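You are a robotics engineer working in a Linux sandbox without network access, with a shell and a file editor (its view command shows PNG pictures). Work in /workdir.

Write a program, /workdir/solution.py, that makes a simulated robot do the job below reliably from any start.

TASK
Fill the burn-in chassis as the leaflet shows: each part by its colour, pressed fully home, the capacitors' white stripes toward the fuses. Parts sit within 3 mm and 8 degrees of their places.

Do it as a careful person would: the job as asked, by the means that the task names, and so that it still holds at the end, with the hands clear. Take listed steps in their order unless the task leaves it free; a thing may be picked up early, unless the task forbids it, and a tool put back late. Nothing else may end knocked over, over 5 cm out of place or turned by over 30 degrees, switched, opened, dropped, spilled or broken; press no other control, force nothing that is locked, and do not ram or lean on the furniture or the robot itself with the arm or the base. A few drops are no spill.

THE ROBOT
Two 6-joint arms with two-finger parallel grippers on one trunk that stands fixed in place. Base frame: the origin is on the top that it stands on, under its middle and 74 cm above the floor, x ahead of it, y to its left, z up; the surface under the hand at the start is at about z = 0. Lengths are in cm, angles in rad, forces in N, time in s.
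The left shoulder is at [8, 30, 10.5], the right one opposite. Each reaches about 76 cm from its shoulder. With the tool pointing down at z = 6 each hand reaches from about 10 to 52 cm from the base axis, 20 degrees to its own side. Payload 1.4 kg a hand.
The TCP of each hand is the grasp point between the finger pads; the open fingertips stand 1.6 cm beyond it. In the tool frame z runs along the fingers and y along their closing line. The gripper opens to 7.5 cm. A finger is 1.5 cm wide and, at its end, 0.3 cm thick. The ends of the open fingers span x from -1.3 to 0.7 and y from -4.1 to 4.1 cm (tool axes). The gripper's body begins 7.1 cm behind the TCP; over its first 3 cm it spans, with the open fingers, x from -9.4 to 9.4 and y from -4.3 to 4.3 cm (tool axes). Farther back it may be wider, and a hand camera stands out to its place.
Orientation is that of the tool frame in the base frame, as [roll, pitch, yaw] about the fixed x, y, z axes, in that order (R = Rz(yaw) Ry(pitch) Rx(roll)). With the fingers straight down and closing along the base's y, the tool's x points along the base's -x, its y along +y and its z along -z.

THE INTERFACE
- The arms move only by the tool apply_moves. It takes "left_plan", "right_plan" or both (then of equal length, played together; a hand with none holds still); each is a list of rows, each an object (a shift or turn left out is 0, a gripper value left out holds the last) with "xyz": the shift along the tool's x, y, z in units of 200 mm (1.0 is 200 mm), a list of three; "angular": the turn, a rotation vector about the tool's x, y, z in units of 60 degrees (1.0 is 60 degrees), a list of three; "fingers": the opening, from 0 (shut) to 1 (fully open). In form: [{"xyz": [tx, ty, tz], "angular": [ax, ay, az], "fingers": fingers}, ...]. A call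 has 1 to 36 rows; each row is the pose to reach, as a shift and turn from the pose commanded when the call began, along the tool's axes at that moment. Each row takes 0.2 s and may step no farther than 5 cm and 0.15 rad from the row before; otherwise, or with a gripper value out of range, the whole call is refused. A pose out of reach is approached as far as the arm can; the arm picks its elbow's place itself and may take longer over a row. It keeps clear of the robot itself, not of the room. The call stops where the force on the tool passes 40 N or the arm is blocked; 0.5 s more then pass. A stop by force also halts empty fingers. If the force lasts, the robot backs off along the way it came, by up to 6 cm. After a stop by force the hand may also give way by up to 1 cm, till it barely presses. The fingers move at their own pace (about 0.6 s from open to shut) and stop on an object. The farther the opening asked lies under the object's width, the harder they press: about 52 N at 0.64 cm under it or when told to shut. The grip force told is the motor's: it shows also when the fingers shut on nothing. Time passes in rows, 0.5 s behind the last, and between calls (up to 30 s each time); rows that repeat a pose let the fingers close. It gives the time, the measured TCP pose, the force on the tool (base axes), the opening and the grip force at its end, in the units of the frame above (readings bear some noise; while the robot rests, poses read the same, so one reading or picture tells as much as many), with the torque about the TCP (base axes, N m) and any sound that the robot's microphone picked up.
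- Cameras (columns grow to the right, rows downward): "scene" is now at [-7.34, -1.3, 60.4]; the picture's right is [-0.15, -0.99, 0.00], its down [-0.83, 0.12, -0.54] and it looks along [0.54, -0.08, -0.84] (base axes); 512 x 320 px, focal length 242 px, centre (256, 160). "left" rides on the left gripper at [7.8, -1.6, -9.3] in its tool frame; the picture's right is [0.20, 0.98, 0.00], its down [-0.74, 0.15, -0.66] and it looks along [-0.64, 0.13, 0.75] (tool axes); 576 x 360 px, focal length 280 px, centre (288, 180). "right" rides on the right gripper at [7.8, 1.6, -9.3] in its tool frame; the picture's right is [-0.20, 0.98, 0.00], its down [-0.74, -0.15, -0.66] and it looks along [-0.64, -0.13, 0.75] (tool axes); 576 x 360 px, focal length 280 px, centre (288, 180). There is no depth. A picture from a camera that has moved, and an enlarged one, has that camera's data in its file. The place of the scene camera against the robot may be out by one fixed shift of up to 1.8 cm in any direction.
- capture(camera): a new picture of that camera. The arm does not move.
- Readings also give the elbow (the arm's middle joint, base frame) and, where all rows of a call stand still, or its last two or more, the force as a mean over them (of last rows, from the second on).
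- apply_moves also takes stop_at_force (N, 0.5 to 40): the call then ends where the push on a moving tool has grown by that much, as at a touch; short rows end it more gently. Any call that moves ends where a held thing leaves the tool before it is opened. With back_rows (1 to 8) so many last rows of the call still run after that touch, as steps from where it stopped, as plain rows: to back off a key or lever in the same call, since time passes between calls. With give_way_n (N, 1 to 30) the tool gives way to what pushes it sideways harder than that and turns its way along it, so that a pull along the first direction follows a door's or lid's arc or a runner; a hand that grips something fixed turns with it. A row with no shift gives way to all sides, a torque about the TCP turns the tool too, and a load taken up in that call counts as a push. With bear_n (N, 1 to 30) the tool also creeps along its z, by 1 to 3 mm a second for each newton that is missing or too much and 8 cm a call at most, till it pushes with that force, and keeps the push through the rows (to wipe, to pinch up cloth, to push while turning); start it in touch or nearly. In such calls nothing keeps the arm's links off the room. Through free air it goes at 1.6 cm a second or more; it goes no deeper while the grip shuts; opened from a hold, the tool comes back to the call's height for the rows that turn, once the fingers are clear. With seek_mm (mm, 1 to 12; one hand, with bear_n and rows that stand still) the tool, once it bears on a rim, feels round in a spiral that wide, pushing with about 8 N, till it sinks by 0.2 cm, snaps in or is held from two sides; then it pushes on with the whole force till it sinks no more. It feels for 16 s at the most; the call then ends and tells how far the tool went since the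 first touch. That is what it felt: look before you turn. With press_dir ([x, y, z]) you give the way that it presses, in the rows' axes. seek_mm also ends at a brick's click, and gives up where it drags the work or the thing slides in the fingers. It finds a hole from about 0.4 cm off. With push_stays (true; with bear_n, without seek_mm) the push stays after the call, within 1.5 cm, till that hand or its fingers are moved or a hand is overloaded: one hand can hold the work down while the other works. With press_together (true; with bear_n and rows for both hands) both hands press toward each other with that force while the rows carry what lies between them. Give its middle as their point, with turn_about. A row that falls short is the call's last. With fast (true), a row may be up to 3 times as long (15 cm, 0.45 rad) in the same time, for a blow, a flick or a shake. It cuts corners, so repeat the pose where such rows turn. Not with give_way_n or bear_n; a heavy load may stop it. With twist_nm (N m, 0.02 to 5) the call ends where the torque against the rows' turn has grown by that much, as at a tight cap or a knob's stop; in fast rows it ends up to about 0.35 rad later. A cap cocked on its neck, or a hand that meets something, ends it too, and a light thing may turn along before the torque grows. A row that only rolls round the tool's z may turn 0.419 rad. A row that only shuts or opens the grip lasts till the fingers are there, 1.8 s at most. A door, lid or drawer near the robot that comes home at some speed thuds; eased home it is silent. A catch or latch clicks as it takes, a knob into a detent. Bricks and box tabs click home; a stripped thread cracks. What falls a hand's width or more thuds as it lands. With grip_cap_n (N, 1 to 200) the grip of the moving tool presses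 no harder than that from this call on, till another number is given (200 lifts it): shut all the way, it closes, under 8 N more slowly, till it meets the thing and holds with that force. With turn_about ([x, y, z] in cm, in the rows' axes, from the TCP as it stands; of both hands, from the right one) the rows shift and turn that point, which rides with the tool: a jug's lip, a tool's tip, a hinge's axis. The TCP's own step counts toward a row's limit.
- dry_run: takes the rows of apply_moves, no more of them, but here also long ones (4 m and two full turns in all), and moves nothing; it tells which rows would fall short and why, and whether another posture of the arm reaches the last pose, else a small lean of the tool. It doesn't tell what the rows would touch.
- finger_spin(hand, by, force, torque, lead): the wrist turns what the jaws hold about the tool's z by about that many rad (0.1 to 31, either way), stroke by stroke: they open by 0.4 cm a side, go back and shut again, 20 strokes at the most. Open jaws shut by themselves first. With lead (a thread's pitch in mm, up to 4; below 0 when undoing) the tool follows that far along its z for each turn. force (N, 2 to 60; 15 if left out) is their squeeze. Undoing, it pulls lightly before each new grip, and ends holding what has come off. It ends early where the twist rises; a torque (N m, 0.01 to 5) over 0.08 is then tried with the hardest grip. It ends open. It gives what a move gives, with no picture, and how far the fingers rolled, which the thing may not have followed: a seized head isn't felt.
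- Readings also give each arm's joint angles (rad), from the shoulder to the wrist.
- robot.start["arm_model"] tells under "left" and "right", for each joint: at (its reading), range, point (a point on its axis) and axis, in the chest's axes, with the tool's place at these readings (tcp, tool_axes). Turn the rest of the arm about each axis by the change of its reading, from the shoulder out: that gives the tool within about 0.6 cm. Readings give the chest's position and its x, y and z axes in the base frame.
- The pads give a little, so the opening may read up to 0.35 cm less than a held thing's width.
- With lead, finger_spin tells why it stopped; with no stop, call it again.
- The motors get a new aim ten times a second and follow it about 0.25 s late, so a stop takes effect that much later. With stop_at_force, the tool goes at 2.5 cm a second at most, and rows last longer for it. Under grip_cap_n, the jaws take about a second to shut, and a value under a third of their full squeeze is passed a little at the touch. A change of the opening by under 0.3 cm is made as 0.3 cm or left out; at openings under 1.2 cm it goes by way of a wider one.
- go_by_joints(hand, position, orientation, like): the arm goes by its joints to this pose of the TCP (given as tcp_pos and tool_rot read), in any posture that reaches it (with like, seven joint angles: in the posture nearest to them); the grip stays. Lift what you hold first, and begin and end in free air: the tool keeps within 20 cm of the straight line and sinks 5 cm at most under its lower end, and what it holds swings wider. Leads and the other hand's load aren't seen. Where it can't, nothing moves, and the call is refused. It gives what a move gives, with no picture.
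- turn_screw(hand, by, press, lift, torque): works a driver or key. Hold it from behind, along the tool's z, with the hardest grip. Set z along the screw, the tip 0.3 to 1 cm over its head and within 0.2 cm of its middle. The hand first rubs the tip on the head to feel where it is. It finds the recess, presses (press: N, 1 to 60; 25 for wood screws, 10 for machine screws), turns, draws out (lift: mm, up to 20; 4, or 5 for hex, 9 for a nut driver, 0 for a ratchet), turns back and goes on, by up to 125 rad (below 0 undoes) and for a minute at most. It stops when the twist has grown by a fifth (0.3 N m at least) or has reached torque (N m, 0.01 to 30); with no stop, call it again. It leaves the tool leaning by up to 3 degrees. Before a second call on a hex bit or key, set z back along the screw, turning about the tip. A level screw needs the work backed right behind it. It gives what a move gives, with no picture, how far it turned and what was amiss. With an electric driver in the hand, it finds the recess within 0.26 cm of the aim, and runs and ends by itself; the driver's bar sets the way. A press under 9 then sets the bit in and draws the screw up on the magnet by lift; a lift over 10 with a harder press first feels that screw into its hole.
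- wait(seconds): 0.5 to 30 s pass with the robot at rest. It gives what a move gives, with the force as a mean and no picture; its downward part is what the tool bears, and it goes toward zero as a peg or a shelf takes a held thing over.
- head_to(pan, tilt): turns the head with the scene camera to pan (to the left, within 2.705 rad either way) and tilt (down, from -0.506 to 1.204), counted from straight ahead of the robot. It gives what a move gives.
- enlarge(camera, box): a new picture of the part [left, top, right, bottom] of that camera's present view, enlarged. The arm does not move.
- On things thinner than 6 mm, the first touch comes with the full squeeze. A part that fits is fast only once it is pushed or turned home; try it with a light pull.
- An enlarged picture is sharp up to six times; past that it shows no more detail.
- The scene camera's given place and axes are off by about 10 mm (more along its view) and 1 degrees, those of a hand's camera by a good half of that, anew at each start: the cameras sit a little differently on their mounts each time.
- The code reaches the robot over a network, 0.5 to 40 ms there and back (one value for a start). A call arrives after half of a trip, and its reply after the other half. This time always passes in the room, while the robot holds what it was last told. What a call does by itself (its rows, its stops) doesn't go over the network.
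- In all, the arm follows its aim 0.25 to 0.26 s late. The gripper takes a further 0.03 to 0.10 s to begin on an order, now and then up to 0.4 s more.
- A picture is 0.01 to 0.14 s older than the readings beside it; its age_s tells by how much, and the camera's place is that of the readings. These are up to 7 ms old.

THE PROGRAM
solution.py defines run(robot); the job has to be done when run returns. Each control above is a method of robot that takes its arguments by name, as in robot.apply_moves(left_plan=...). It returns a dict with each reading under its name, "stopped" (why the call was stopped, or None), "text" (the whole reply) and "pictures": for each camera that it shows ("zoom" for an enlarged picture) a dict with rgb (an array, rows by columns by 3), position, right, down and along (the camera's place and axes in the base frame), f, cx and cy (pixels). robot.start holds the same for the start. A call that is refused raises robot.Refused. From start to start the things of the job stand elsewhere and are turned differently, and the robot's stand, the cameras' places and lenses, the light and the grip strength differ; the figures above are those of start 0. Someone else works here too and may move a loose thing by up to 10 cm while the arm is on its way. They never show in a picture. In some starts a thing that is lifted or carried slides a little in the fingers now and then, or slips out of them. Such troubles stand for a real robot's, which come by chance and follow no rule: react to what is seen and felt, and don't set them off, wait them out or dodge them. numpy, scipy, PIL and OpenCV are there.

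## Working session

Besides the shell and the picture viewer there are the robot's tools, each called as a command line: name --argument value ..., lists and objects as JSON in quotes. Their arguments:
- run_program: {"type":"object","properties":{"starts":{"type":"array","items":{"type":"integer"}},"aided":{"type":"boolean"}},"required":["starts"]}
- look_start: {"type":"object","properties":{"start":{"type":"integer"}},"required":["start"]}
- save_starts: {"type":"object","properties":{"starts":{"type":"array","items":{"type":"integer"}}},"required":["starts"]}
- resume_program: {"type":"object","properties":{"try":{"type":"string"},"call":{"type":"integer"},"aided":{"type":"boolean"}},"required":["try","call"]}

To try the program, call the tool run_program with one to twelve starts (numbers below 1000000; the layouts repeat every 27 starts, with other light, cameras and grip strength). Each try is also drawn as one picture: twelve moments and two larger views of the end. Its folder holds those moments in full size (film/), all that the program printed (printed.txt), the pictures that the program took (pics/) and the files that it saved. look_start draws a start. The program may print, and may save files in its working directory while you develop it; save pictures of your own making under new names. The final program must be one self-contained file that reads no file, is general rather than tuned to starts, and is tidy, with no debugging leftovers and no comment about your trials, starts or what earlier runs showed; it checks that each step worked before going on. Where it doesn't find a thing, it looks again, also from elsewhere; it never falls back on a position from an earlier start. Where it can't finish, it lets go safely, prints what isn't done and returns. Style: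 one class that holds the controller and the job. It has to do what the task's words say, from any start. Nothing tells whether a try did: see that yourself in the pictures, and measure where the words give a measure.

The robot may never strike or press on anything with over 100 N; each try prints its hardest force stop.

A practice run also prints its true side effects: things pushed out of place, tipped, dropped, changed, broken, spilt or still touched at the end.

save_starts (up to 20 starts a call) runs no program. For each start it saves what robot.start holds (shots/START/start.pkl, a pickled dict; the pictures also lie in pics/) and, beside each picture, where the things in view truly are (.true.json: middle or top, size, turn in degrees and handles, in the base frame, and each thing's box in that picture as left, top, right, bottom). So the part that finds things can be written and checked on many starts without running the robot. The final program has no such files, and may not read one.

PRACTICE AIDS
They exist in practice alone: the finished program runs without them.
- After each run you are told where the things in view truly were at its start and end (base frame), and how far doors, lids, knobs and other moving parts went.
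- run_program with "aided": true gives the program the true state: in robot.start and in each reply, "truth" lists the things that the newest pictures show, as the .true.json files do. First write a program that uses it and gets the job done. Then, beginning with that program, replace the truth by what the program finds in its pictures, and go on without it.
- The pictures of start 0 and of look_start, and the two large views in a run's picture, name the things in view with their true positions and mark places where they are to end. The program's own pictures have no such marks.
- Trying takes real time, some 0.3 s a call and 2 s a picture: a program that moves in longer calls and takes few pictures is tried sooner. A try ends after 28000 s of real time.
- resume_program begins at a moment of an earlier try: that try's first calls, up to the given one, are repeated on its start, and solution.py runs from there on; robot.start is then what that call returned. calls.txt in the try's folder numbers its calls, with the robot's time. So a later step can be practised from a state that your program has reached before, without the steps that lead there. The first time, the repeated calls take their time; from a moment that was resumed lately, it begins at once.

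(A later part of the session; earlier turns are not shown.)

```bash
cd /workdir && cat src/30_vision.py src/35_find.py
```

```text
# ---------------------------------------------------------------- vision

# Hue, its range to either side, and least saturation, once the picture is white balanced.
HUES = {"red": (0, 10, 0.33), "orange": (23, 10, 0.27), "brown": (19, 11, 0.2),
        "yellow": (50, 9, 0.42), "blue": (220, 22, 0.33), "green": (150, 35, 0.17)}
BOARD_COLOUR = np.array([0.9, 1.0, 1.07])
FAR = 999.0


def camera_pose(picture):
    axes = np.array([picture["right"], picture["down"], picture["along"]]).T
    return rigid(Rotation.from_matrix(axes).as_matrix(), picture["position"])


def make_view(picture, pose, gains):
    """A white balanced picture with its camera's pose."""
    rgb = cv2.GaussianBlur((picture["rgb"] * gains / 255).astype(np.float32), (0, 0), 0.8)
    return Record(rgb=rgb, hsv=cv2.cvtColor(rgb, cv2.COLOR_RGB2HSV), pose=pose, f=picture["f"],
                  centre=np.array([picture["cx"], picture["cy"]]) - 0.5,
                  size=np.array(rgb.shape[1::-1]), depth=np.full(rgb.shape[:2], FAR, np.float32))


def project(view, points):
    """The pixels and depths of points."""
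    local = (points - view.pose[:3, 3]) @ view.pose[:3, :3]
    depth = np.maximum(local[..., 2], 0.5)
    return view.centre + view.f * local[..., :2] / depth[..., None], depth


def rays(view, pixels):
    """The rays through pixels, each one unit of depth long."""
    flat = (pixels - view.centre) / view.f
    return np.concatenate([flat, np.ones_like(flat[..., :1])], -1) @ view.pose[:3, :3].T


def on_level(view, pixels, z):
    """Where the rays through pixels meet a level plane."""
    ray = rays(view, pixels)
    return view.pose[:3, 3] + ray * (z - view.pose[2, 3]) / np.minimum(ray[..., 2:], -1e-3)


def in_frame(view, pixels, margin=0):
    return ((pixels >= margin) & (pixels <= view.size - 1 - margin)).all(-1)


def lookup(image, pixels):
    """The image's values at the pixels, given as rows by columns by 2."""
    return cv2.remap(image, pixels.astype(np.float32), None, cv2.INTER_LINEAR, borderMode=cv2.BORDER_REPLICATE)


def depth_map(view, bodies):
    """How far off the nearest of the bodies is at each pixel."""
    depth = np.full(view.size[::-1] // 2, FAR, np.float32)
    for body in bodies:
        pixels, depths = project(view, body.points)
        low, high = np.zeros(2, int), view.size // 2
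        if depths.min() > 0.5:
            low, high = np.clip([pixels.min(0) / 2 - 1, pixels.max(0) / 2 + 2], low, high).astype(int)
        if depths.max() > 0.5 and (high > low).all():
            cells = grid(range(low[1], high[1]), range(low[0], high[0]))[:, ::-1]
            patch = depth[low[1]:high[1], low[0]:high[0]]
            hits = pierce(body, view.pose[:3, 3], rays(view, cells * 2 + 0.5))
            np.minimum(patch, hits.reshape(patch.shape), out=patch)
    return cv2.resize(depth, tuple(view.size), interpolation=cv2.INTER_NEAREST)


def mask_off(view, bodies):
    """The view with what lies behind the bodies marked as hidden."""
    return Record(**{**vars(view), "depth": depth_map(view, bodies)})


def tint(view, colour):
    """How surely each pixel has the colour, from 0 to 1."""
    hue, saturation, value = cv2.split(view.hsv)
    if colour == "white":
        return ramp(saturation, 0.3, 0.12) * ramp(value, 0.2, 0.6)
    middle, width, least = HUES[colour]
    sure = ramp(abs((hue - middle + 180) % 360 - 180), width + 3, width - 3)
    sure *= ramp(saturation, least - 0.06, least + 0.06) * ramp(saturation * value, 0.02, 0.05)
    vivid = np.maximum(ramp(saturation, 0.53, 0.63), ramp(value, 0.6, 0.72))
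    return sure * {"orange": 0.75 + 0.25 * vivid, "brown": 1 - vivid}.get(colour, 1)


def evidence(view, colour, scale):
    """How much each pixel speaks for a tinted, a pale or a metal surface; scale in pixels a cm."""
    _, saturation, value = cv2.split(view.hsv)
    own = tint(view, colour)
    grey = ramp(saturation, 0.13, 0.07) * ramp(value, 0.28, 0.4)
    small = cv2.resize((grey * 255).astype(np.uint8), None, fx=0.25, fy=0.25, interpolation=cv2.INTER_AREA)
    around = cv2.resize(cv2.medianBlur(small, int(scale * 0.22) * 2 + 1), tuple(view.size)) / np.float32(255)
    against = 1 - 0.5 * np.maximum(ramp(saturation, 0.4, 0.55), ramp(value, 0.3, 0.2))
    return np.stack([own - against * (1 - own), 1.1 * grey - 0.4 - 0.8 * own,
                     2.5 * np.maximum(grey - around, 0) - 0.7 * (1 - around) * (1 - grey)])


def agreement(view, maps, shape, skin, poses):
    """For each pose, the evidence summed over the pixels that the shape would cover."""
    local = (invert(view.pose) @ poses).astype(np.float32)
    patches = skin.T.astype(np.float32)
    x, y, z = (local[:, :3, :3] @ patches[:3] + local[:, :3, 3:]).swapaxes(0, 1)
    z = np.maximum(z, 0.5)
    u, v = x / z * np.float32(view.f) + np.float32(view.centre[0]), y / z * np.float32(view.f) + np.float32(view.centre[1])
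    eye = invert(local)[:, :3, 3].astype(np.float32)
    facing = eye @ patches[3:6] - (patches[:3] * patches[3:6]).sum(0)
    pins = skin[:, 7] == METAL
    if pins.any():
        way = eye[:, :, None] - patches[:3, pins] + 1e-6
        ends = (np.array([-1, 1])[:, None, None, None] * shape.half[:, None] - patches[:3, pins]) / way
        facing[:, pins] *= np.maximum(ends.min(0).max(1), 0) > ends.max(0).min(1)
    width, height = view.size
    inside = (u > 0) & (u < width - 1) & (v > 0) & (v < height - 1)
    index = np.where(inside, (v + 0.5).astype(np.int32) * width + (u + 0.5).astype(np.int32), 0)
    seen = inside & (facing > 0) & (z < view.depth.take(index) + 0.25)
    votes = maps.take(index + skin[:, 7].astype(np.int32) * width * height)
    return (votes * seen * facing * patches[6] / (z * z * z)).sum(1) * view.f ** 2


def climb(score, poses, scatter, keep, rng, rounds=12):
    """Improve the best of the poses by ever smaller random steps; the best come first."""
    values = np.concatenate([score(batch) for batch in np.array_split(poses, len(poses) // 400 + 1)])
    best = np.argsort(-values)[:keep]
    poses, values = poses[best], values[best]
    for size in np.geomspace(1, 0.15, rounds):
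        steps = rng.normal(size=(len(poses), 12, 6)) * scatter * size * (rng.random((len(poses), 12, 6)) < 0.6)
        trials = nudge(poses[:, None], steps)
        results = score(trials.reshape(-1, 4, 4)).reshape(len(poses), -1)
        better = results.max(1) > values
        poses[better] = trials[better, results.argmax(1)[better]]
        values = np.maximum(values, results.max(1))
    return poses[np.argsort(-values)]


def outline(view, shape, pose):
    """Points on the border of the shape's tinted area, and its outward normals in the picture."""
    points, normals = [], []
    covered = np.zeros(view.depth.shape, np.uint8)
    for piece in shape.pieces:
        piece = carry(pose, piece)
        pixels, depth = project(view, piece)
        if depth.min() < 2 or not in_frame(view, pixels, -20).any():
            continue
        ring = cv2.convexHull(pixels.astype(np.float32), returnPoints=False)[:, 0]
        cv2.fillConvexPoly(covered, pixels[ring].round().astype(np.int32), 1)
        ring = np.r_[ring, ring[0]]
        sides = np.diff(pixels[ring], axis=0)
        arc = np.r_[0, np.cumsum(length(sides))]
        stops = np.arange(1, arc[-1], 4.0)
        points.append(np.stack([np.interp(stops, arc, piece[ring, i]) for i in range(3)], 1))
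        normals.append(unit(sides[np.searchsorted(arc, stops) - 1]) @ [[0, -1], [1, 0]])
    if not points:
        return np.zeros((0, 3)), np.zeros((0, 2))
    points, normals = np.concatenate(points), np.concatenate(normals)
    keep = lookup(covered, (project(view, points)[0] + 2 * normals)[None])[0] == 0
    if shape.name == "capacitor":
        keep &= ~on_stripe(carry(invert(pose), points), 0.3)
    if shape.name == "chassis":
        keep &= carry(invert(pose), points)[:, 2] > SOCKET_TOP - 0.02  # the shaded sides have no clear edge
    spots = carry(pose, shape.marks[:, :3])
    across, up = shape.marks[:, 3:6] @ pose[:3, :3].T, shape.marks[:, 6:] @ pose[:3, :3].T
    along = project(view, spots + 0.01 * np.cross(up, across))[0] - project(view, spots)[0]
    sight = view.pose[:3, 3] - spots
    facing = np.sum(sight * up, 1) > length(sight) * np.maximum(0.3, 9 * length(sight) / view.f)
    return np.r_[points[keep], spots[facing]], np.r_[normals[keep], unit(along[facing]) @ [[0, 1], [-1, 0]]]


def edges(view, shape, pose, inner, reach):
    """Match the outline to the picture's edges, within the reach in cm.

    Gives how each point's pixel moves along its normal as the pose is nudged, how far off its
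    edge is, and how clear that is.
    """
    points, normals = outline(view, shape, pose)
    pixels, depth = project(view, points)
    keep = in_frame(view, pixels, 5)
    if keep.any():
        for offset in (-3, 0, 4):
            keep &= depth < lookup(view.depth, (pixels + offset * normals).round()[None])[0] + 0.3
    if not keep.any():
        return np.zeros((0, 6)), np.zeros(0), np.zeros(0)
    points, normals, pixels, depth = points[keep], normals[keep], pixels[keep], depth[keep]
    span = np.maximum(reach * view.f / depth, 2)[:, None]
    steps = np.arange(-int(span.max()) - 3, int(span.max()) + 4)
    lines = pixels[:, None] + steps[:, None] * normals[:, None]
    sideways = normals[:, None, ::-1] * [1.2, -1.2]
    colours = sum(lookup(view.rgb, lines + side * sideways) for side in (-1, 0, 1)) / 3
    slope = length(colours[:, 3:-1] - colours[:, 1:-3])
    member = lookup(inner, lines)
    drop = np.clip(member[:, :-6] - member[:, 6:], 0, 1)
    before, here, after = slope[:, :-2], slope[:, 1:-1], slope[:, 2:]
    steps = steps[3:-3]
    merit = np.sqrt(here) * drop * (here >= before) * (here > after) * ramp(abs(steps), span * 2, 0)
    best = np.arange(len(points)), (merit * (abs(steps) <= span)).argmax(1)
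    peak = 0.5 * (after - before)[best] / np.maximum((2 * here - before - after)[best], 1e-6)
    clarity = ramp(drop[best], 0.15, 0.6) * ramp(here[best], 0.01, 0.08) * (merit[best] > 0)
    slant = np.sum(normals * (pixels - view.centre), 1) / view.f
    pull = (np.c_[normals, -slant] * (view.f / depth)[:, None]) @ view.pose[:3, :3].T
    return np.c_[pull, np.cross(points - pose[:3, 3], pull)], steps[best[1]] + np.clip(peak, -1, 1), clarity


def refine(views, shape, colour, pose, slack, reaches=(0.35, 0.25, 0.15, 0.08, 0.05), prior=None, shifts=None):
    """Fit the shape's outline to the views, near the prior pose by the slack of each step.

    Views after the first may be off by a shift of their own. Gives the pose, these shifts,
    how many outline points match an edge, and their share of the visible ones.
    """
    prior = pose if prior is None else prior
    inner = [tint(view, colour) for view in views]
    shifts = np.zeros((len(views), 3)) if shifts is None else shifts
    stiffness = 1 / np.r_[slack, np.full(3 * len(views) - 3, 0.1)] ** 2
    for reach in reaches:
        rows, misses, weights = [], [], []
        for i, view in enumerate(views):
            pulls, miss, clarity = edges(view, shape, shift(shifts[i]) @ pose, inner[i], reach)
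            rows.append(np.concatenate([pulls] + [pulls[:, :3] * (i == k) for k in range(1, len(views))], 1))
            misses.append(miss)
            weights.append(clarity)
        rows, misses, weights = map(np.concatenate, (rows, misses, weights))
        scale = np.maximum(length(rows[:, :3]) * reach / 3, 0.9)
        drift = np.r_[gap(prior, pose), shifts[1:].ravel()]
        step = np.zeros(len(drift))
        for _ in range(5):
            trust = weights / (1 + ((misses - rows @ step) / scale) ** 2) ** 1.5 * 0.5
            belief = stiffness / (1 + stiffness * (drift + step) ** 2 / 9)
            information = rows.T * trust @ rows + np.diag(belief)
            step = np.linalg.solve(information, rows.T * trust @ misses - belief * drift)
        pose = nudge(pose, step[:6])
        shifts[1:] += step[6:].reshape(-1, 3)
    matched = np.sum((abs(misses - rows @ step) < 1.5) & (weights > 0.2))
    return Record(pose=pose, shifts=shifts, matched=matched, share=matched / max(len(misses), 1),
                  information=information[:6, :6], misses=misses - rows @ step, weights=weights)


def fit_chassis(view, rng, doubt):
    """A fit that gives the camera's pose by the chassis, or None; the view's may be off by the doubt."""
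    pose, reaches = np.eye(4), (0.3, 0.2, 0.12, 0.08, 0.05)
    slack = doubt * np.array([1, 1, 0.6, 0.02, 0.02, 0.025])
    if doubt > 0.4:
        maps = evidence(view, "green", view.f / 30)
        maps[PALE] = 2 * tint(view, "white") - 1
        seeds = nudge(pose, rng.normal(size=(int(1200 * doubt), 6)) * slack)
        pose = climb(lambda poses: agreement(view, maps, CHASSIS, CHASSIS.coarse, poses),
                     seeds, slack / 3, 8, rng)[0]
        reaches = (0.9, 0.7, 0.5) + reaches
    fit = refine([view], CHASSIS, "white", pose, slack, reaches)
    fit.camera = invert(fit.pose) @ view.pose
    return fit if fit.matched > 50 and fit.share > 0.45 else None


def board_colours(view):
    """The colours, with green as 1, of the kit board in a located and masked view."""
    pixels, depth = project(view, grid(spread(15, 1.5) - 1, spread(35, 1.5), [BOARD_TOP]))
    seen = in_frame(view, pixels, 2) & (depth < lookup(view.depth, pixels[None])[0] + 0.3)
    colours = lookup(view.rgb, pixels[None])[0]
    colours = colours[seen & (colours.min(1) > 0.25) & (colours.max(1) < 0.97)]
    return colours / colours[:, 1:2]


def clearance(shape, poses, bodies):
    return distance(bodies, carry(poses, shape.probes), 1.5).min(-1)


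def plausibility(shape, poses, bodies):
    """How well loose parts in these poses would rest among the bodies; 0 is best."""
    points = carry(poses, np.r_[shape.probes, shape.tips])
    room = distance(bodies, points, 1.5)
    sunk = np.maximum(-room[:, :len(shape.probes)].min(1) - 0.15, -points[..., 2].min(1) - 0.15)
    spans = (points - poses[:, None, :3, 3]) @ drum(1, [0], 8).T - 4 * np.maximum(room - 0.15, 0)[..., None]
    toppling = -spans.max(1).min(1)
    upright = abs(poses[:, 2, :3])
    lean = np.sqrt(np.maximum(1 - upright.max(1) ** 2, 0))
    if shape.name == "capacitor":
        lean = np.minimum(upright[:, 2], length(upright[:, :2]))
    return -0.6 * np.maximum(sunk, 0) - 0.12 * toppling.clip(0, 3) - 0.04 * ramp(lean, 0.05, 0.25)


def rate(view, shape, colour, pose):
    """A function that rates poses near the given one by the view; about 1 for a clear match."""
    scale = view.f / project(view, pose[:3, 3])[1]
    maps = evidence(view, colour, scale)
    area = shape.area * scale ** 2
    return lambda poses, skin: agreement(view, maps, shape, skin, poses) / area


def resting_poses(view, shape, pixel, bodies, rng):
    """Poses in which a part that shows at the pixel could rest on the bodies."""
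    faces = np.r_[about(EY, np.arange(4) * np.pi / 2), about(EX, [-np.pi / 2, np.pi / 2])]
    rolls = about(EZ, np.arange(0, 6.2, np.pi / 4) if shape.name == "capacitor" else np.zeros(1))
    flat = about(EZ, np.arange(0, 6.2, np.pi / 12))[:, None, None] @ faces[:, None] @ rolls
    spins = np.r_[flat.reshape(-1, 3, 3), Rotation.random(900, random_state=rng).as_matrix()]
    spots = np.array([on_level(view, pixel, z) for z in np.arange(0.5, 7.5, 0.4)])
    free = distance(bodies, spots) > 0.2
    poses = rigid(spins[:, None], spots[free][:10] if free.any() else spots[-1:])
    fits = clearance(shape, poses, bodies) > -0.25
    poses = poses[np.arange(len(poses)), np.where(fits.any(1), fits.argmax(1), -1)]
    return nudge(poses, rng.normal(size=(len(poses), 6)) * [0.35, 0.35, 0, 0, 0, 0])


def distinct(shape, poses, count):
    """The first few of the poses that differ in more than the part's symmetry."""
    chosen = []
    for pose in poses:
        if all(apart(shape, pose, other) > 0.45 for other in chosen) and len(chosen) < count:
            chosen.append(pose)
    return chosen


def apart(shape, first, second):
    """How far the part's corners are from each other in two poses."""
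    twins = [second] if shape.name == "capacitor" else [second, second @ HALF_TURN]
    return min(length(carry(first, shape.body.points) - carry(twin, shape.body.points)).max() for twin in twins)


def variants(shape, pose):
    """The poses that have nearly the same outline as this one."""
    if shape.name == "capacitor":
        spins = about(EY, [[0], [np.pi]]) @ about(EZ, np.arange(12) * np.pi / 6)
    else:
        spins = Rotation.create_group("O").as_matrix()
        spins = spins[abs(abs(spins) @ shape.half - shape.half).max(1) < 0.4]
    return pose @ rigid(spins.reshape(-1, 3, 3))


def best_shift(view, rater, shape, pose):
    """The shift across the line of sight that best lays the pose on the view."""
    steps = grid(*[np.linspace(-0.8, 0.8, 9)] * 2) @ view.pose[:3, :2].T
    return steps[np.argmax(rater(shift(steps) @ pose, shape.coarse) - 0.08 * length(steps))]


def fit_loose(views, shape, colour, seeds, bodies, rng):
    """The pose of a loose part that best explains the views, searched for from the seeds."""
    raters = [rate(view, shape, colour, seeds[0]) for view in views]
    scatter = np.array([0.25, 0.25, 0.2, 0.15, 0.15, 0.15])
    guesses = []
    for rater in raters:
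        def score(poses):
            return rater(poses, shape.coarse) + plausibility(shape, poses, bodies)
        found = distinct(shape, climb(score, seeds, scatter, 30, rng), 4)
        twins = np.concatenate([variants(shape, pose) for pose in found[:2]])
        guesses += found + distinct(shape, climb(score, twins, scatter / 2, 16, rng, 6), 6)
    fits = []
    for guess in distinct(shape, guesses, 20):
        shifts = np.array([best_shift(view, rater, shape, guess) for view, rater in zip(views, raters)])
        fit = refine(views, shape, colour, shift(shifts[0]) @ guess, [0.15, 0.15, 0.08, 0.06, 0.06, 0.06],
                     shifts=shifts - shifts[0])
        fit.ratings = [rater((shift(offset) @ fit.pose)[None], shape.fine)[0] for rater, offset in zip(raters, fit.shifts)]
        fit.score = (fit.ratings[0] + 0.7 * np.maximum(fit.ratings[1:], 0).sum()) / (0.3 + 0.7 * len(views))
        fit.score += 0.15 * fit.share + plausibility(shape, fit.pose[None], bodies)[0] - 0.1 * length(fit.shifts).max()
        fits.append(fit)
    return sorted(fits, key=lambda fit: -fit.score)


def blobs(mask, least):
    """The pixels of each patch of the mask that has at least this area, largest first."""
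    _, labels, stats, _ = cv2.connectedComponentsWithStats(mask.astype(np.uint8))
    areas = stats[1:, cv2.CC_STAT_AREA]
    return [np.argwhere(labels == i + 1)[:, ::-1] * 1.0 for i in np.argsort(-areas) if areas[i] >= least]


def chassis_guesses(view):
    """Poses that the chassis may have, but for a half turn, by the green patches in a view in the base frame."""
    for pixels in blobs(tint(view, "green") > 0.5, 200)[:3]:
        centre, size, angle = cv2.minAreaRect(on_level(view, pixels, PANEL_TOP)[:, :2].astype(np.float32))
        yaw = np.radians(angle + 90 * (size[0] > size[1]))
        if 20 < max(size) < 40:
            yield rigid(about(EZ, yaw), (*centre, 0))


def leaflet_panels(view):
    """The pixels of the corners of green patches behind the chassis, and the sheet's pose by each."""
    for pixels in blobs(tint(view, "green") > 0.5, 4e-3 * view.f ** 2)[:6]:
        ray = rays(view, pixels)
        upright = ray[:, :0:-1] / ray[:, :1]
        quad = pixels[(upright / upright.std(0) @ np.sign(PANEL_CORNERS).T).argmax(0)]
        spots = on_level(view, quad, np.repeat(PANEL_LEVELS, 2)[:, None])
        across = (spots[1] - spots[0] + spots[3] - spots[2]) / 2
        if spots[:, 0].min() > CHASSIS_HALF[0] + 2 and abs(length(across) - PANEL_WIDTH) < 1.5:
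            yaw = np.arctan2(-across[0], across[1])
            yield quad, rigid(about(EZ, yaw), spots.mean(0) * (1, 1, 0))


def read_panel(view, quad):
    """The colour for each socket as a green panel shows it; None if it is not the view from above."""
    mapping = cv2.getPerspectiveTransform(PANEL_CORNERS.astype(np.float32), quad.astype(np.float32))
    patch = grid(spread(1.5, 0.1), spread(1.5, 0.1))
    pixels = {socket: cv2.perspectiveTransform((patch + (x, y))[None], mapping)
              for socket, (_, x, y) in SOCKETS.items()}
    colours = {}
    for name, choices in COLOURS.items():
        places = {socket: pixels[socket] for socket in SOCKETS if SOCKETS[socket][0] == name}
        if len(choices) == 1 and min(lookup(tint(view, choices[0]), at).mean() for at in places.values()) < 0.1:
            return None
        blueness = np.array([lookup(view.rgb, at)[0].mean(0) @ (-1, 0, 1) for at in places.values()])
        if len(choices) == 2 and np.ptp(blueness) < 0.025:
            return None
        for socket, blue in zip(places, blueness > (blueness.min() + blueness.max()) / 2):
            colours[socket] = choices[0 if blue else -1]
    return colours


def fit_mount(views, width, mount):
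    """The hand camera's pose on the tool, by its views of the shut and the open fingers; or None."""
    tips = [(0, APEX), (1, APEX + (width / 2 + 0.16) * EY), (1, APEX - (width / 2 + 0.16) * EY)]
    views = [Record(**{**vars(view), "pose": mount}) for view in views]
    greys = [view.rgb[..., 0] for view in views]
    up = unit(np.diff(project(views[0], np.array([APEX - EY, APEX + EY]))[0], axis=0)[0]) @ [[0, -1], [1, 0]]
    seen = []
    for i, tip in tips:
        dark = (np.percentile(greys[i], 3) + np.median(greys[i][:100])) / 2
        patches = blobs((greys[i] < dark) & (greys[1 - i] > greys[i] * 1.5), 150)
        pixels = np.concatenate([np.zeros((0, 2))] + patches)
        pixels = pixels[length(pixels - project(views[i], tip)[0]) < 80]
        if not len(pixels):
            return None
        seen.append(pixels[pixels @ up > (pixels @ up).max() - 3].mean(0) + up * 1.5)

    def misses(step):
        views[0].pose = views[1].pose = nudge(mount, step)
        pixels = [project(views[i], tip)[0] for i, tip in tips]
        return np.r_[np.ravel(np.subtract(pixels, seen)), step / (0.6, 0.6, 0.6, 0.01, 0.01, 0.01)]

    fit = least_squares(misses, np.zeros(6))
    return nudge(mount, fit.x) if length(fit.fun) < 5 else None


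def part_bodies(part):
    return [moved(part.shape.body, part.pose), moved(part.shape.pins, part.pose)]


def in_work_area(points):
    return (abs(points[..., :2] - WORK_AREA.centre) < WORK_AREA.half).all(-1)


def coloured_spots(view, known):
    """The places and colours of what shows in the work area besides the known bodies, nearest first."""
    covered = cv2.dilate((depth_map(view, known) < FAR).astype(np.uint8), np.ones((7, 7), np.uint8))
    spots = []
    for colour in LOOKALIKES:
        mask = (tint(view, colour) > 0.5) & (covered == 0)
        inward = cv2.distanceTransform(mask.astype(np.uint8), cv2.DIST_L2, 3)
        for pixels in blobs(mask, 8):
            merit = lookup(inward, pixels[None, :30000])[0] - 0.2 * length(pixels[:30000] - pixels.mean(0))
            place = on_level(view, pixels[merit.argmax()], 2.0)
            area = len(pixels) * (project(view, place)[1] / view.f) ** 2
            if in_work_area(place) and 0.6 < area < 60:
                spots.append(Record(place=place, colour=colour))
    return sorted(spots, key=lambda spot: length(spot.place - view.pose[:3, 3]))


def recognise(views, place, colour, bodies, rng, guess=None):
    """The part that best explains a patch of the colour at this place in the first view, or None."""
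    parts = []
    for name, shade in next(kinds for kinds in LOOKALIKES.values() if colour in dict(kinds).values()):
        shape = SHAPES[name]
        seeds = resting_poses(views[0], shape, project(views[0], place)[0], bodies, rng)
        if guess is not None:
            seeds = np.r_[nudge(variants(shape, guess)[:, None], rng.normal(size=(8, 6)) * (0.2, 0.2, 0.1, 0, 0, 0))
                          .reshape(-1, 4, 4), seeds]
        fit = fit_loose(views, shape, shade, seeds, bodies, rng)[0]
        if fit.share > 0.3 and fit.ratings[0] * shape.area > 1.2:
            parts.append(Record(shape=shape, colour=shade, pose=fit.pose, merit=fit.score * shape.area))
    return max(parts, key=lambda part: part.merit, default=None)


def still_there(view, part):
    """Whether the view leaves it open that the part lies where it was seen."""
    scale = view.f / project(view, part.pose[:3, 3])[1]
    maps = evidence(view, part.colour, scale)
    votes, area = (agreement(view, m, part.shape, part.shape.fine, part.pose[None])[0]
                   for m in (maps, np.ones_like(maps)))
    return area < 1.5 * scale ** 2 or votes > 0.45 * area
```

```bash
cd /workdir && cat src/40_plan.py src/50_ctl.py src/55_cal.py
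```

```text
# ---------------------------------------------------------------- grips: poses of a part in the tool frame

PAD = grid(np.arange(-2.6, 0.7, 0.15), [0], np.arange(TIP - 0.075, -0.7, -0.15))
PAD = PAD[PAD[:, 0] > np.interp(-PAD[:, 2], -FINGER[:, 0], FINGER[:, 1])]
HOVER = 0.6  # how high the pins are lined up over their holes
NEVER = 99.0  # the cost of what cannot be done


def grip_set(shape, leans, rolls, spots, depths):
    """Grips with the fingertips so deep beyond a spot on the part's axis; angles in degrees."""
    lean, roll, spot, depth = grid(leans, rolls, spots, depths).T
    return (rigid(about(EY, np.radians(lean)), (TIP - depth)[:, None] * EZ)
            @ rigid(about(EZ, np.radians(roll)), -spot[:, None] * shape.half[2] * EZ))


def pick_grips(shape):
    rolls = range(0, 360, 15 if shape.name == "capacitor" else 90)
    grips = grip_set(shape, range(0, 360, 15), rolls, (-0.45, 0, 0.45), (0, 0.15, 0.3, 0.5, 0.8))
    return grips[grip_costs(shape, grips) < NEVER]


def passing_grips(shape):
    """The grips with which a hand may take a part from the other."""
    rolls = range(0, 360, 30 if shape.name == "capacitor" else 90)
    grips = np.r_[grip_set(shape, (-36, -18, 0, 18, 36), rolls, [-1], (1.15, 1.7)),
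                  grip_set(shape, (-150, 180, 150), rolls, [1], (1.15, 1.6)),
                  grip_set(shape, (-90, 90), rolls, [0.45], [0.5])]
    return grips[grip_costs(shape, grips) < NEVER]


def grip_widths(shape, grips):
    if shape.name == "capacitor":
        return np.full(grips.shape[:-2], 2 * shape.half[0])
    half = np.add(shape.half, 0.07 * (shape.name == "fuse"))
    return 2 * half[abs(grips[..., 1, :3]).argmax(-1)]


def grip_costs(shape, grips):
    """How unsure the grips are, by the area on which the pads hold."""
    points = abs(carry(invert(grips), PAD))
    held = (points < shape.half - 0.08).all(-1)
    if shape.name == "capacitor":
        held &= length(points[..., :2]) < 0.45
    area = held.sum(-1) * 0.15 ** 2
    return np.where(area > 0.55, 0.9 * ramp(area, 2.0, 0.55) ** 2, NEVER)


def twins(shape):
    """The turns that leave a part the same."""
    return np.array([np.eye(4)] if shape.name == "capacitor" else [np.eye(4), HALF_TURN])


def squared(shape, grips):
    """The grips as they are once both pads lie flat on the part."""
    across = grips[..., 1, :3] * (1, 1, 0) + 1e-9 * EX
    if shape.name != "capacitor":
        across = across * (abs(across) == abs(across).max(-1, keepdims=True))
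    across = (grips[..., :3, :3] @ unit(across)[..., None])[..., 0]
    spin = unit(np.cross(across, EY)) * np.arccos(across[..., 1:2].clip(-1, 1))
    return nudge(grips, np.concatenate([-grips[..., :3, 3] * EY, spin], -1))


def finger_room(shape, grips, tools, bodies, slack=0.0, opened=0.0):
    """How far the fingers, wider than the part by the slack on each side, are from the bodies."""
    widths, room = grip_widths(shape, grips), np.zeros(len(grips))
    for width in np.unique(widths):
        points = carry(tools[widths == width], finger_points(width + 2 * slack, opened))
        room[widths == width] = distance(bodies, points, 1.5).min(-1)
    return room


def hand_room(shape, grips, others):
    """How far a hand at each of the grips is from a second hand at each of the others."""
    def one_way(first, second):
        tools, widths = invert(second), grip_widths(shape, second)
        points = [carry(tool, np.r_[finger_points(width, 0.45), OUTPOSTS]) for tool, width in zip(tools, widths)]
        points, own = np.array(points), grip_widths(shape, first)
        hands = {width: hand_bodies(width, (-1, 1), 0.45) for width in np.unique(own)}
        return np.array([distance(hands[width], carry(grip, points), 1.0).min(-1) for grip, width in zip(first, own)])

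    return np.minimum(one_way(grips, others), one_way(others, grips).T)


def fit_held(view, part, width, rng):
    """The grip on a part that best explains a view in the tool frame and the fingers' opening."""
    shape = part.shape
    rater = rate(view, shape, part.colour, part.pose)

    def belief(grips):
        turned = np.min([length(gap(part.pose @ twin, grips)[..., 3:]) for twin in twins(shape)], 0)
        wider = (grip_widths(shape, grips) - 0.08 - width) / 0.2
        return -0.04 * ramp(turned, 0.2, 0.8) - 0.2 * np.minimum(wider ** 2, 4)

    def score(grips):
        grips = squared(shape, grips)
        return rater(grips, shape.coarse) + belief(grips)

    seeds = variants(shape, part.pose)
    seeds = seeds[abs(seeds[:, 1, 2]) < 0.7]
    scatter = np.array([0.3, 0, 0.3, 0.15, 0.2, 0.15])
    seeds = nudge(seeds[:, None], rng.normal(size=(600 // len(seeds), 6)) * scatter * 1.3).reshape(-1, 4, 4)
    found = squared(shape, climb(score, seeds, scatter / 1.5, 24, rng))
    others = np.concatenate([variants(shape, grip) for grip in distinct(shape, found, 2)])
    others = squared(shape, climb(score, others[abs(others[:, 1, 2]) < 0.7], scatter / 3, 12, rng, 6))
    fits = [refine_held(view, part, grip) for grip in distinct(shape, np.r_[found[:1], others], 6)]
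    for fit in fits:
        fit.score = rater(fit.pose[None], shape.fine)[0] + 0.15 * fit.share + belief(fit.pose)
    return max(fits, key=lambda fit: fit.score)


def refine_held(view, part, grip):
    """Fit a held part's outline; it can slide and swing between the pads, and a round one can roll."""
    square = squared(part.shape, grip)
    frame = rigid(about(EY, np.arctan2(square[0, 2], square[2, 2])))
    slack = [0.3, 0.04, 0.3, 0.02, 0.1, 0.3 if part.shape.name == "capacitor" else 0.02]
    fit = refine([Record(**{**vars(view), "pose": invert(frame) @ view.pose})], part.shape, part.colour,
                 invert(frame) @ grip, slack, (0.25, 0.2, 0.12, 0.08, 0.05), invert(frame) @ square)
    fit.pose = frame @ fit.pose
    return fit


def fit_offered(view, part, pose, rng):
    """The pose of a part in the other hand, which holds it at about this pose."""
    shape = part.shape
    rater = rate(view, shape, part.colour, pose)
    scatter = np.array([0.45, 0.45, 0.45, 0.08, 0.08, 0.08])

    def score(poses):
        steps = gap(pose, poses)
        return rater(poses, shape.coarse) - 0.02 * length(steps / scatter).clip(max=5)

    found = climb(score, nudge(pose, rng.normal(size=(500, 6)) * scatter), scatter / 2, 12, rng)[0]
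    prior = rigid(pose[:3, :3], found[:3, 3])
    return refine([view], shape, part.colour, found, [0.2, 0.2, 0.2, 0.05, 0.05, 0.05], prior=prior)


class ChassisFiller:
    """The controller of both arms and the job. A setback is raised as a RuntimeError."""

    def __init__(self, robot):
        self.robot = robot
        self.rng = np.random.default_rng(1)
        start = robot.start
        chest = rigid(np.array(start["chest axes"]).T, start["chest position"])
        self.head = Record(name="scene", pose=None, gains=np.ones(3), lens=start["pictures"]["scene"])
        self.arms = []
        for name, side in (("left", -1), ("right", 1)):
            self.arms.append(Record(
                name=name, side=side, chain=make_chain(start["arm_model"][name], chest), gains=np.ones(3),
                lens=start["pictures"][name], sense=np.zeros(6), opening=OPEN, held=None, sightings=[]))
        self.read(start)
        for arm in self.arms:
            arm.mount = invert(forward(arm.chain, arm.q)[0]) @ camera_pose(arm.lens)
        self.stand = np.eye(4)
        self.errors = np.zeros(len(ERROR_SIZES))
        self.set_errors(self.errors)
        self.room = []  # what stands still, the parts in their sockets included
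        self.loose = []
        self.wanted = {}
        self.placed = {}
        self.tables = {}
        self.meetings = None

    def other(self, arm):
        return self.arms[arm is self.arms[0]]

    # ------------------------------------------------------------ joint control

    def read(self, reply):
        """Take in the readings of a reply."""
        for arm in self.arms:
            spin = Rotation.from_euler("xyz", reply[arm.name + "_tool_rot"]).as_matrix()
            arm.q = inverse(arm.chain, rigid(spin, reply[arm.name + "_tcp_pos"]))[0]
            arm.angles = arm.q - PLAY * arm.sense
            arm.width = reply[arm.name + "_width"]
            arm.force = np.array(reply[arm.name + "_wrist_force"])

    def anchor(self, arm):
        """Command the pose that the arm is in, so that later rows start from a known pose."""
        arm.aim = np.clip(arm.q, arm.chain.low + 0.01, arm.chain.high - 0.01)
        pose = forward(arm.chain, arm.aim)[0]
        self.read(self.robot.go_by_joints(
            hand=arm.name, position=pose[:3, 3].tolist(),
            orientation=Rotation.from_matrix(pose[:3, :3]).as_euler("xyz").tolist()))

    def play(self, arm, aims, opening=None, **options):
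        """Send the joints through these aims; a move that is cut short is a setback."""
        path = [arm.aim]
        for aim in np.clip(aims, arm.chain.low + 0.005, arm.chain.high - 0.005):
            poses = forward(arm.chain, np.linspace(path[-1], aim, 9))[0]
            steps = gap(poses[:-1], poses[1:])
            rows = 8 * max(length(steps[:, :3]).max() / 4.6, length(steps[:, 3:]).max() / 0.14)
            path += list(np.linspace(path[-1], aim, int(rows) + 2)[1:])
        while len(path) > 1:
            poses = forward(arm.chain, np.array(path[:37]))[0]
            steps = gap(np.eye(4), invert(poses[0]) @ poses[1:])
            steps = steps[np.maximum.accumulate(length(steps[:, 3:])) < 2.9]  # under half a turn a call
            plan = [{"xyz": (step[:3] / 20).tolist(), "angular": (step[3:] * 3 / np.pi).tolist()} for step in steps]
            if opening is not None:
                arm.opening = min(opening, OPEN)
                plan[0]["fingers"] = arm.opening / OPEN
            reply = self.robot.apply_moves(**{arm.name + "_plan": plan}, **options)
            self.read(reply)
            path = path[len(plan):]
            arm.aim = path[0]
            if reply["stopped"] or "out of reach" in reply["text"] or "would meet" in reply["text"]:
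                self.anchor(arm)
                raise RuntimeError(reply["stopped"] or "the arm fell short")

    def drive(self, arm, path, opening=None, push=0.0):
        """Take the links along a path of angles, each aim leading by what friction holds back."""
        aims, aim, reached = [], arm.aim, arm.angles
        for angles in path:
            moving = abs(angles - reached) > 0.001
            arm.sense = np.where(moving, np.sign(angles - reached), arm.sense)
            reached = np.where(moving, angles, reached)
            aim = np.where(moving, angles + arm.sense * (friction_lag(arm.chain, angles) + PLAY), aim)
            aims.append(aim)
        self.play(arm, aims + [aim + push], opening)

    def set_fingers(self, arm, opening):
        self.play(arm, [arm.aim], opening)

    def tool(self, arm, angles=None):
        """The tool's pose in the world, now or at the given angles."""
        angles = arm.angles if angles is None else angles
        return arm.base @ forward(arm.chain, angles + arm.offsets)[0] @ arm.tip

    def solve(self, arm, poses):
        """The angles for tool poses in the world, and how far these are from a limit."""
        angles, reachable = inverse(arm.chain, invert(arm.base) @ poses @ invert(arm.tip))
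        angles = angles - arm.offsets
        margins = np.minimum(angles - arm.chain.low, arm.chain.high - angles) - (0, 0, 0, 0, 0.25, 0)
        return angles, np.where(reachable, margins.min(-1), -1.0)

    def glide(self, arm, goal, step=1.0):
        """Take the tool straight to a pose, so many cm a row."""
        start = self.tool(arm)
        way = gap(start, goal)
        count = int(max(length(way[:3]), length(way[3:]) * 12) / step) + 1
        angles, margins = self.solve(arm, nudge(start, np.arange(1, count + 1)[:, None] / count * way))
        if margins[-1] < -0.05:
            raise RuntimeError("the pose is out of reach")
        self.drive(arm, angles)

    def best_step(self, arm, grip, goal, tolerance):
        """The step of the joints that most surely takes what rides at the grip to the goal.

        Each joint that moves adds its scatter, so a small step is left to the finest joints.
        """
        pose = self.tool(arm) @ grip
        rates = gap(pose, self.tool(arm, arm.angles + 1e-4 * np.eye(6)) @ grip).T * 1e4 / tolerance[:, None]
        error = gap(pose, goal) / tolerance
        choices = grid(*[(0, 1)] * 6)
        steps = np.linalg.pinv(rates * choices[:, None], 1e-6) @ error
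        misses = length(steps @ rates.T - error) ** 2 + choices @ (length(rates.T) * SCATTER) ** 2
        ends = arm.angles + steps
        allowed = (((ends > arm.chain.low + 0.02) & (ends < arm.chain.high - 0.02)) | (choices == 0)).all(1)
        return steps[np.argmin(misses + 1e6 * ~(allowed & (abs(steps).max(1) < 0.3)))]

    def steer(self, arm, goal, tolerance, tries=2):
        """Bring the tool to a nearby pose, within the tolerance of each coordinate if it can."""
        for _ in range(tries):
            if length(gap(self.tool(arm), goal) / tolerance) < 1.5:
                break
            step = self.best_step(arm, np.eye(4), goal, tolerance)
            if step.any():
                self.drive(arm, np.linspace(arm.angles, arm.angles + step, 3)[1:])

    # ------------------------------------------------------------ routes

    def hand(self, arm):
        """The bodies of the gripper and of what it holds, where they are now."""
        bodies = hand_bodies(arm.width, [arm.side]) + (part_bodies(arm.held) if arm.held else [])
        return [moved(body, self.tool(arm)) for body in bodies]

    def limbs(self, arm, angles=None):
        lines = limb_points(arm.chain, (arm.angles if angles is None else angles) + arm.offsets)
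        return [limb_body(carry(arm.base, line)) for line in lines]

    def frame(self, arm):
        """What stands still around the robot itself."""
        return [moved(body, arm.base) for body in (TRUNK, AISLE)]

    def loose_bodies(self, without=None):
        return [body for part in self.loose if part is not without for body in part_bodies(part)]

    def obstacles(self, arm):
        other = self.other(arm)
        return self.room + self.loose_bodies() + self.frame(arm) + self.hand(other) + self.limbs(other)

    def headroom(self, arm, angles, bodies, width=OPEN):
        """How far the arm, with what it holds, is from the bodies at each of these angles."""
        points = [finger_points(width), bulk_points([arm.side])]
        points += [body.points for body in part_bodies(arm.held)] if arm.held else []
        hand = distance(bodies, carry(self.tool(arm, angles), np.concatenate(points)), 6.0).min(-1)
        limbs = limb_points(arm.chain, angles + arm.offsets)[:, 1:].reshape(len(angles), -1, 3)
        limbs = distance(bodies, carry(arm.base, limbs), 6.0 + LIMB).min(-1) - LIMB
        return np.min([hand, limbs, own_room(arm.chain, angles)], 0)

    def route(self, arm, goal, width):
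        """Angles to pass through, so that the arm gets to the goal clear of everything."""
        bodies, start, up = self.obstacles(arm), arm.angles, -np.eye(6)[1]
        routes = [[start + a * up, goal + b * up] for a, b in product((0, 0.12, 0.25, 0.45), repeat=2)]
        routes += [[start + 0.15 * up, (start + goal) / 2 + 0.3 * up + detour, goal + 0.15 * up]
                   for detour in self.rng.normal(size=(30, 6)) * (0.25, 0.25, 0.3, 0.4, 0.3, 0.3)]
        routes = [np.clip([start, *vias, goal], arm.chain.low + 0.02, arm.chain.high - 0.02) for vias in routes]
        best, least = None, np.inf
        for vias in sorted(routes, key=lambda vias: (abs(np.diff(vias, axis=0)) @ (3, 3, 2, 1, 1, 1)).sum()):
            angles = np.concatenate([np.linspace(a, b, int(abs(b - a) @ (30, 30, 20, 12, 10, 6) / 1.5) + 2)
                                     for a, b in zip(vias, vias[1:])])
            room = self.headroom(arm, angles, bodies, width)
            poses = self.tool(arm, angles)
            gone = np.cumsum(np.r_[0, length(gap(poses[:-1], poses[1:]) * (1, 1, 1, 8, 8, 8))])
            needed = np.minimum(room[0] + 0.2 * gone, room[-1] + 0.2 * (gone[-1] - gone)).clip(max=2.8)
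            if (needed - room).max() < least:
                best, least = vias, (needed - room).max()
            if least < 0.3:
                break
        if least > 2:
            raise RuntimeError("there is no clear way")
        return best[1:]

    def travel(self, arm, goal, opening=None):
        """Take the arm to these angles through free air."""
        vias = self.route(arm, goal, max(arm.width, opening or 0))
        self.drive(arm, np.repeat(vias, 2, axis=0)[:-1], opening)

    def park(self, arm):
        goal = inverse(arm.chain, PARKING[arm.name])[0]
        if abs(goal - arm.angles).max() > 0.05:
            self.travel(arm, goal)

    # ------------------------------------------------------------ cameras and calibration

    def camera(self, eye):
        return eye.pose if eye is self.head else self.tool(eye) @ eye.mount

    def look(self, eye, target=None, zoom=1.0):
        """A view from the head or a hand, enlarged around the target if there is one."""
        if target is None:
            return make_view(self.robot.capture(camera=eye.name)["pictures"][eye.name], self.camera(eye), eye.gains)
        size = np.array(eye.lens["rgb"].shape[1::-1])
        local = carry(invert(self.camera(eye)), [target])[0]
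        pixel = (eye.lens["cx"], eye.lens["cy"]) + eye.lens["f"] * local[:2] / max(local[2], 1)
        corner = np.clip(pixel - size / zoom / 2, 0, size - size / zoom)
        reply = self.robot.enlarge(camera=eye.name, box=np.r_[corner, corner + size / zoom].tolist())
        return make_view(reply["pictures"]["zoom"], self.camera(eye), eye.gains)

    def arm_bodies(self):
        return [body for arm in self.arms for body in self.hand(arm) + self.limbs(arm)]

    def screens(self, eye):
        """The robot's bodies that can hide things from this camera."""
        if eye is self.head:
            return self.arm_bodies()
        own = finger_bodies(eye.width) + (part_bodies(eye.held) if eye.held else [])
        other = self.other(eye)
        return [moved(body, self.tool(eye)) for body in own] + self.hand(other) + self.limbs(other)

    def sights(self, arm, target, near, far, room):
        """Angles at which the hand's camera looks at the target, with so much room around the arm."""
        back = unit(self.rng.normal(size=(900, 3)) * (0.5, 0.5, 0.2) + EZ)
        right = unit(np.cross(back, self.rng.normal(size=back.shape)))
        cameras = rigid(np.stack([right, np.cross(right, back), -back], -1),
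                        target + back * self.rng.uniform(near, far, (len(back), 1)))
        angles, margins = self.solve(arm, cameras @ invert(arm.mount))
        angles = angles[margins > 0.1][:150]
        return angles[self.headroom(arm, angles, self.obstacles(arm)) > room] if len(angles) else angles

    def set_errors(self, errors):
        """Apply errors of the robot's stand and of each arm's joints, base and tool to the model."""
        errors = errors * ERROR_SIZES
        for arm, (offsets, base, tip) in zip(self.arms, errors[6:].reshape(2, 3, 6)):
            arm.offsets, arm.tip = offsets, nudge(np.eye(4), tip)
            arm.base = nudge(np.eye(4), errors[:6]) @ self.stand @ nudge(np.eye(4), base)

    def learn(self, arm, camera):
        """Refit the model of the arms, given that this hand's camera is now at this pose."""
        def misses(errors):
            self.set_errors(errors)
            found = [errors]
            for arm in self.arms:
                if arm.sightings:
                    angles, poses = map(np.array, zip(*arm.sightings))
                    miss = gap(poses, self.tool(arm, angles)) / (0.06, 0.06, 0.06, 0.004, 0.004, 0.004)
                    found.append((miss / (1 + (miss / 3) ** 2) ** 0.25).ravel())
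            return np.concatenate(found)

        arm.sightings = [(angles, pose) for angles, pose in arm.sightings if length(angles - arm.angles) > 0.1]
        arm.sightings.append((arm.angles, camera @ invert(arm.mount)))
        self.errors = least_squares(misses, self.errors, max_nfev=12).x
        self.set_errors(self.errors)

    def find_mount(self, arm):
        """Find where the camera sits on the hand, by the fingertips open and shut."""
        for x, y in ((15, 17), (12, 12), (19, 22), (22, 12)):
            pose = rigid(about(EZ, arm.side) @ DOWN, (x, -y * arm.side, 11))
            self.travel(arm, inverse(arm.chain, pose)[0])
            views, widths = [], []
            for opening in (0, OPEN):
                self.play(arm, [arm.aim] * 6, opening)
                views.append(self.look(arm, carry(self.tool(arm), [APEX])[0], 2.2))
                widths.append(arm.width)
            mount = fit_mount(views, widths[1], arm.mount)
            if mount is not None:
                arm.mount = mount
                return
        raise RuntimeError(f"the {arm.name} camera does not show the fingertips")

    def calibrate(self, arm):
        """Look at the chassis from many postures, to learn where the arm truly is."""
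        colours = []
        for _ in range(14):
            known = len(arm.sightings)
            if known == 7:
                arm.gains = BOARD_COLOUR / np.median(np.concatenate(colours), 0)
                return
            target = np.array([0, -3 * arm.side, PANEL_TOP]) + self.rng.normal(size=3) * (1.5, 2, 0)
            sights = self.sights(arm, target, 19, 34, 5.5 if known < 2 else 3.5)
            if not len(sights):
                continue
            novelty = [length((sights - angles) * (2, 1.5, 1.5, 1, 1, 0.6)) for angles, _ in arm.sightings]
            merit = (np.min(novelty, 0) if known else 0) - 0.3 * length(sights - arm.angles)
            self.travel(arm, sights[np.argmax(merit)])
            view = mask_off(self.look(arm), self.screens(arm))
            fit = fit_chassis(view, self.rng, 2.0 if known < 2 else 0.8)
            if fit:
                view.pose = fit.camera
                self.learn(arm, fit.camera)
                colours.append(board_colours(mask_off(view, self.room + self.screens(arm))))
        raise RuntimeError(f"the {arm.name} camera does not show the chassis")

    # ------------------------------------------------------------ finding things

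    def turn_head(self, pan, tilt):
        """Turn the head; gives its view in the base frame."""
        self.read(self.robot.head_to(pan=float(pan), tilt=float(tilt)))
        picture = self.robot.capture(camera="scene")["pictures"]["scene"]
        self.head.pose = camera_pose(picture)
        return make_view(picture, self.head.pose, self.head.gains)

    def find_chassis(self):
        """Find the chassis, turn the head to it and set the world frame on it."""
        for pan, tilt in product((-0.25, 0.35, -0.85), (0.95, 0.65)):
            for guess in chassis_guesses(self.turn_head(pan, tilt)):
                ahead = guess[:3, 3] - self.head.pose[:3, 3]
                whole = self.turn_head(np.arctan2(ahead[1], ahead[0]), np.arctan2(-ahead[2], length(ahead[:2])))
                view = self.look(self.head, guess[:3, 3] + PANEL_TOP * EZ, 3.5)
                ways = [Record(**{**vars(view), "pose": flip @ invert(guess) @ view.pose})
                        for flip in (np.eye(4), HALF_TURN)]
                fits = [fit for fit in (fit_chassis(way, self.rng, 1.0) for way in ways) if fit]
                if fits:
                    self.head.pose = whole.pose = max(fits, key=lambda fit: fit.matched).camera
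                    chassis = view.pose @ invert(self.head.pose)
                    yaw = np.arctan2(chassis[1, 0], chassis[0, 0])
                    self.stand = invert(rigid(about(EZ, yaw), chassis[:3, 3] * (1, 1, 0)))
                    self.set_errors(self.errors)
                    self.room = list(FIXTURES)
                    self.meetings = self.stand @ rigid(Rotation.random(3000, random_state=self.rng).as_matrix(),
                                                       self.rng.uniform(*MEETING_ZONE, (3000, 3)))
                    colours = board_colours(mask_off(whole, FIXTURES + self.arm_bodies()))
                    self.head.gains = BOARD_COLOUR / np.median(colours, 0)
                    return
        raise RuntimeError("the chassis was not found")

    def read_leaflet(self):
        """Find the leaflet and read from it which colour goes into each socket."""
        for y, zoom in product((-15, 5, -35, 25), (3, 2)):
            for _, sheet in leaflet_panels(self.look(self.head, (20, y, 6), zoom)):
                view = self.look(self.head, sheet[:3, 3] + np.mean(PANEL_LEVELS) * EZ, 6)
                for quad, sheet in leaflet_panels(view):
                    self.wanted = read_panel(view, quad) or {}
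                    if self.wanted:
                        self.room.append(solid(carry(sheet, LEAFLET)))
                        return
        raise RuntimeError("the leaflet could not be read")

    def supports(self, place, without=None):
        """The bodies near a place on which a part could rest."""
        return [body for body in self.room + self.loose_bodies(without) if distance([body], place[None], 6)[0] < 6]

    def collect(self, eye, view):
        """Bring the list of loose parts up to date with a view."""
        screens = self.screens(eye)
        self.loose = [part for part in self.loose
                      if still_there(mask_off(view, self.room + screens + self.loose_bodies(part)), part)]
        tried = np.zeros((0, 3))
        while len(tried) < 20:
            spots = coloured_spots(view, self.room[len(FIXTURES):] + screens + self.loose_bodies())
            spot = next((spot for spot in spots if (length(tried - spot.place) > 1).all()), None)
            if spot is None:
                break
            tried = np.r_[tried, [spot.place]]
            close = self.look(eye, spot.place, 6 if eye is self.head else 2.2)
            close = mask_off(close, self.room + screens + self.loose_bodies())
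            part = recognise([close], spot.place, spot.colour, self.supports(spot.place), self.rng)
            if part:
                part.view, part.misses = close, 0
                self.loose.append(part)

    def survey(self):
        """With the arms out of the way, look over the whole table with the head."""
        for arm in self.arms:
            self.park(arm)
        for x, y in ((6, 0), (4, 27), (4, -27), (-18, 22), (-18, -22)):
            self.collect(self.head, self.look(self.head, (x, y, 0), 2))
```

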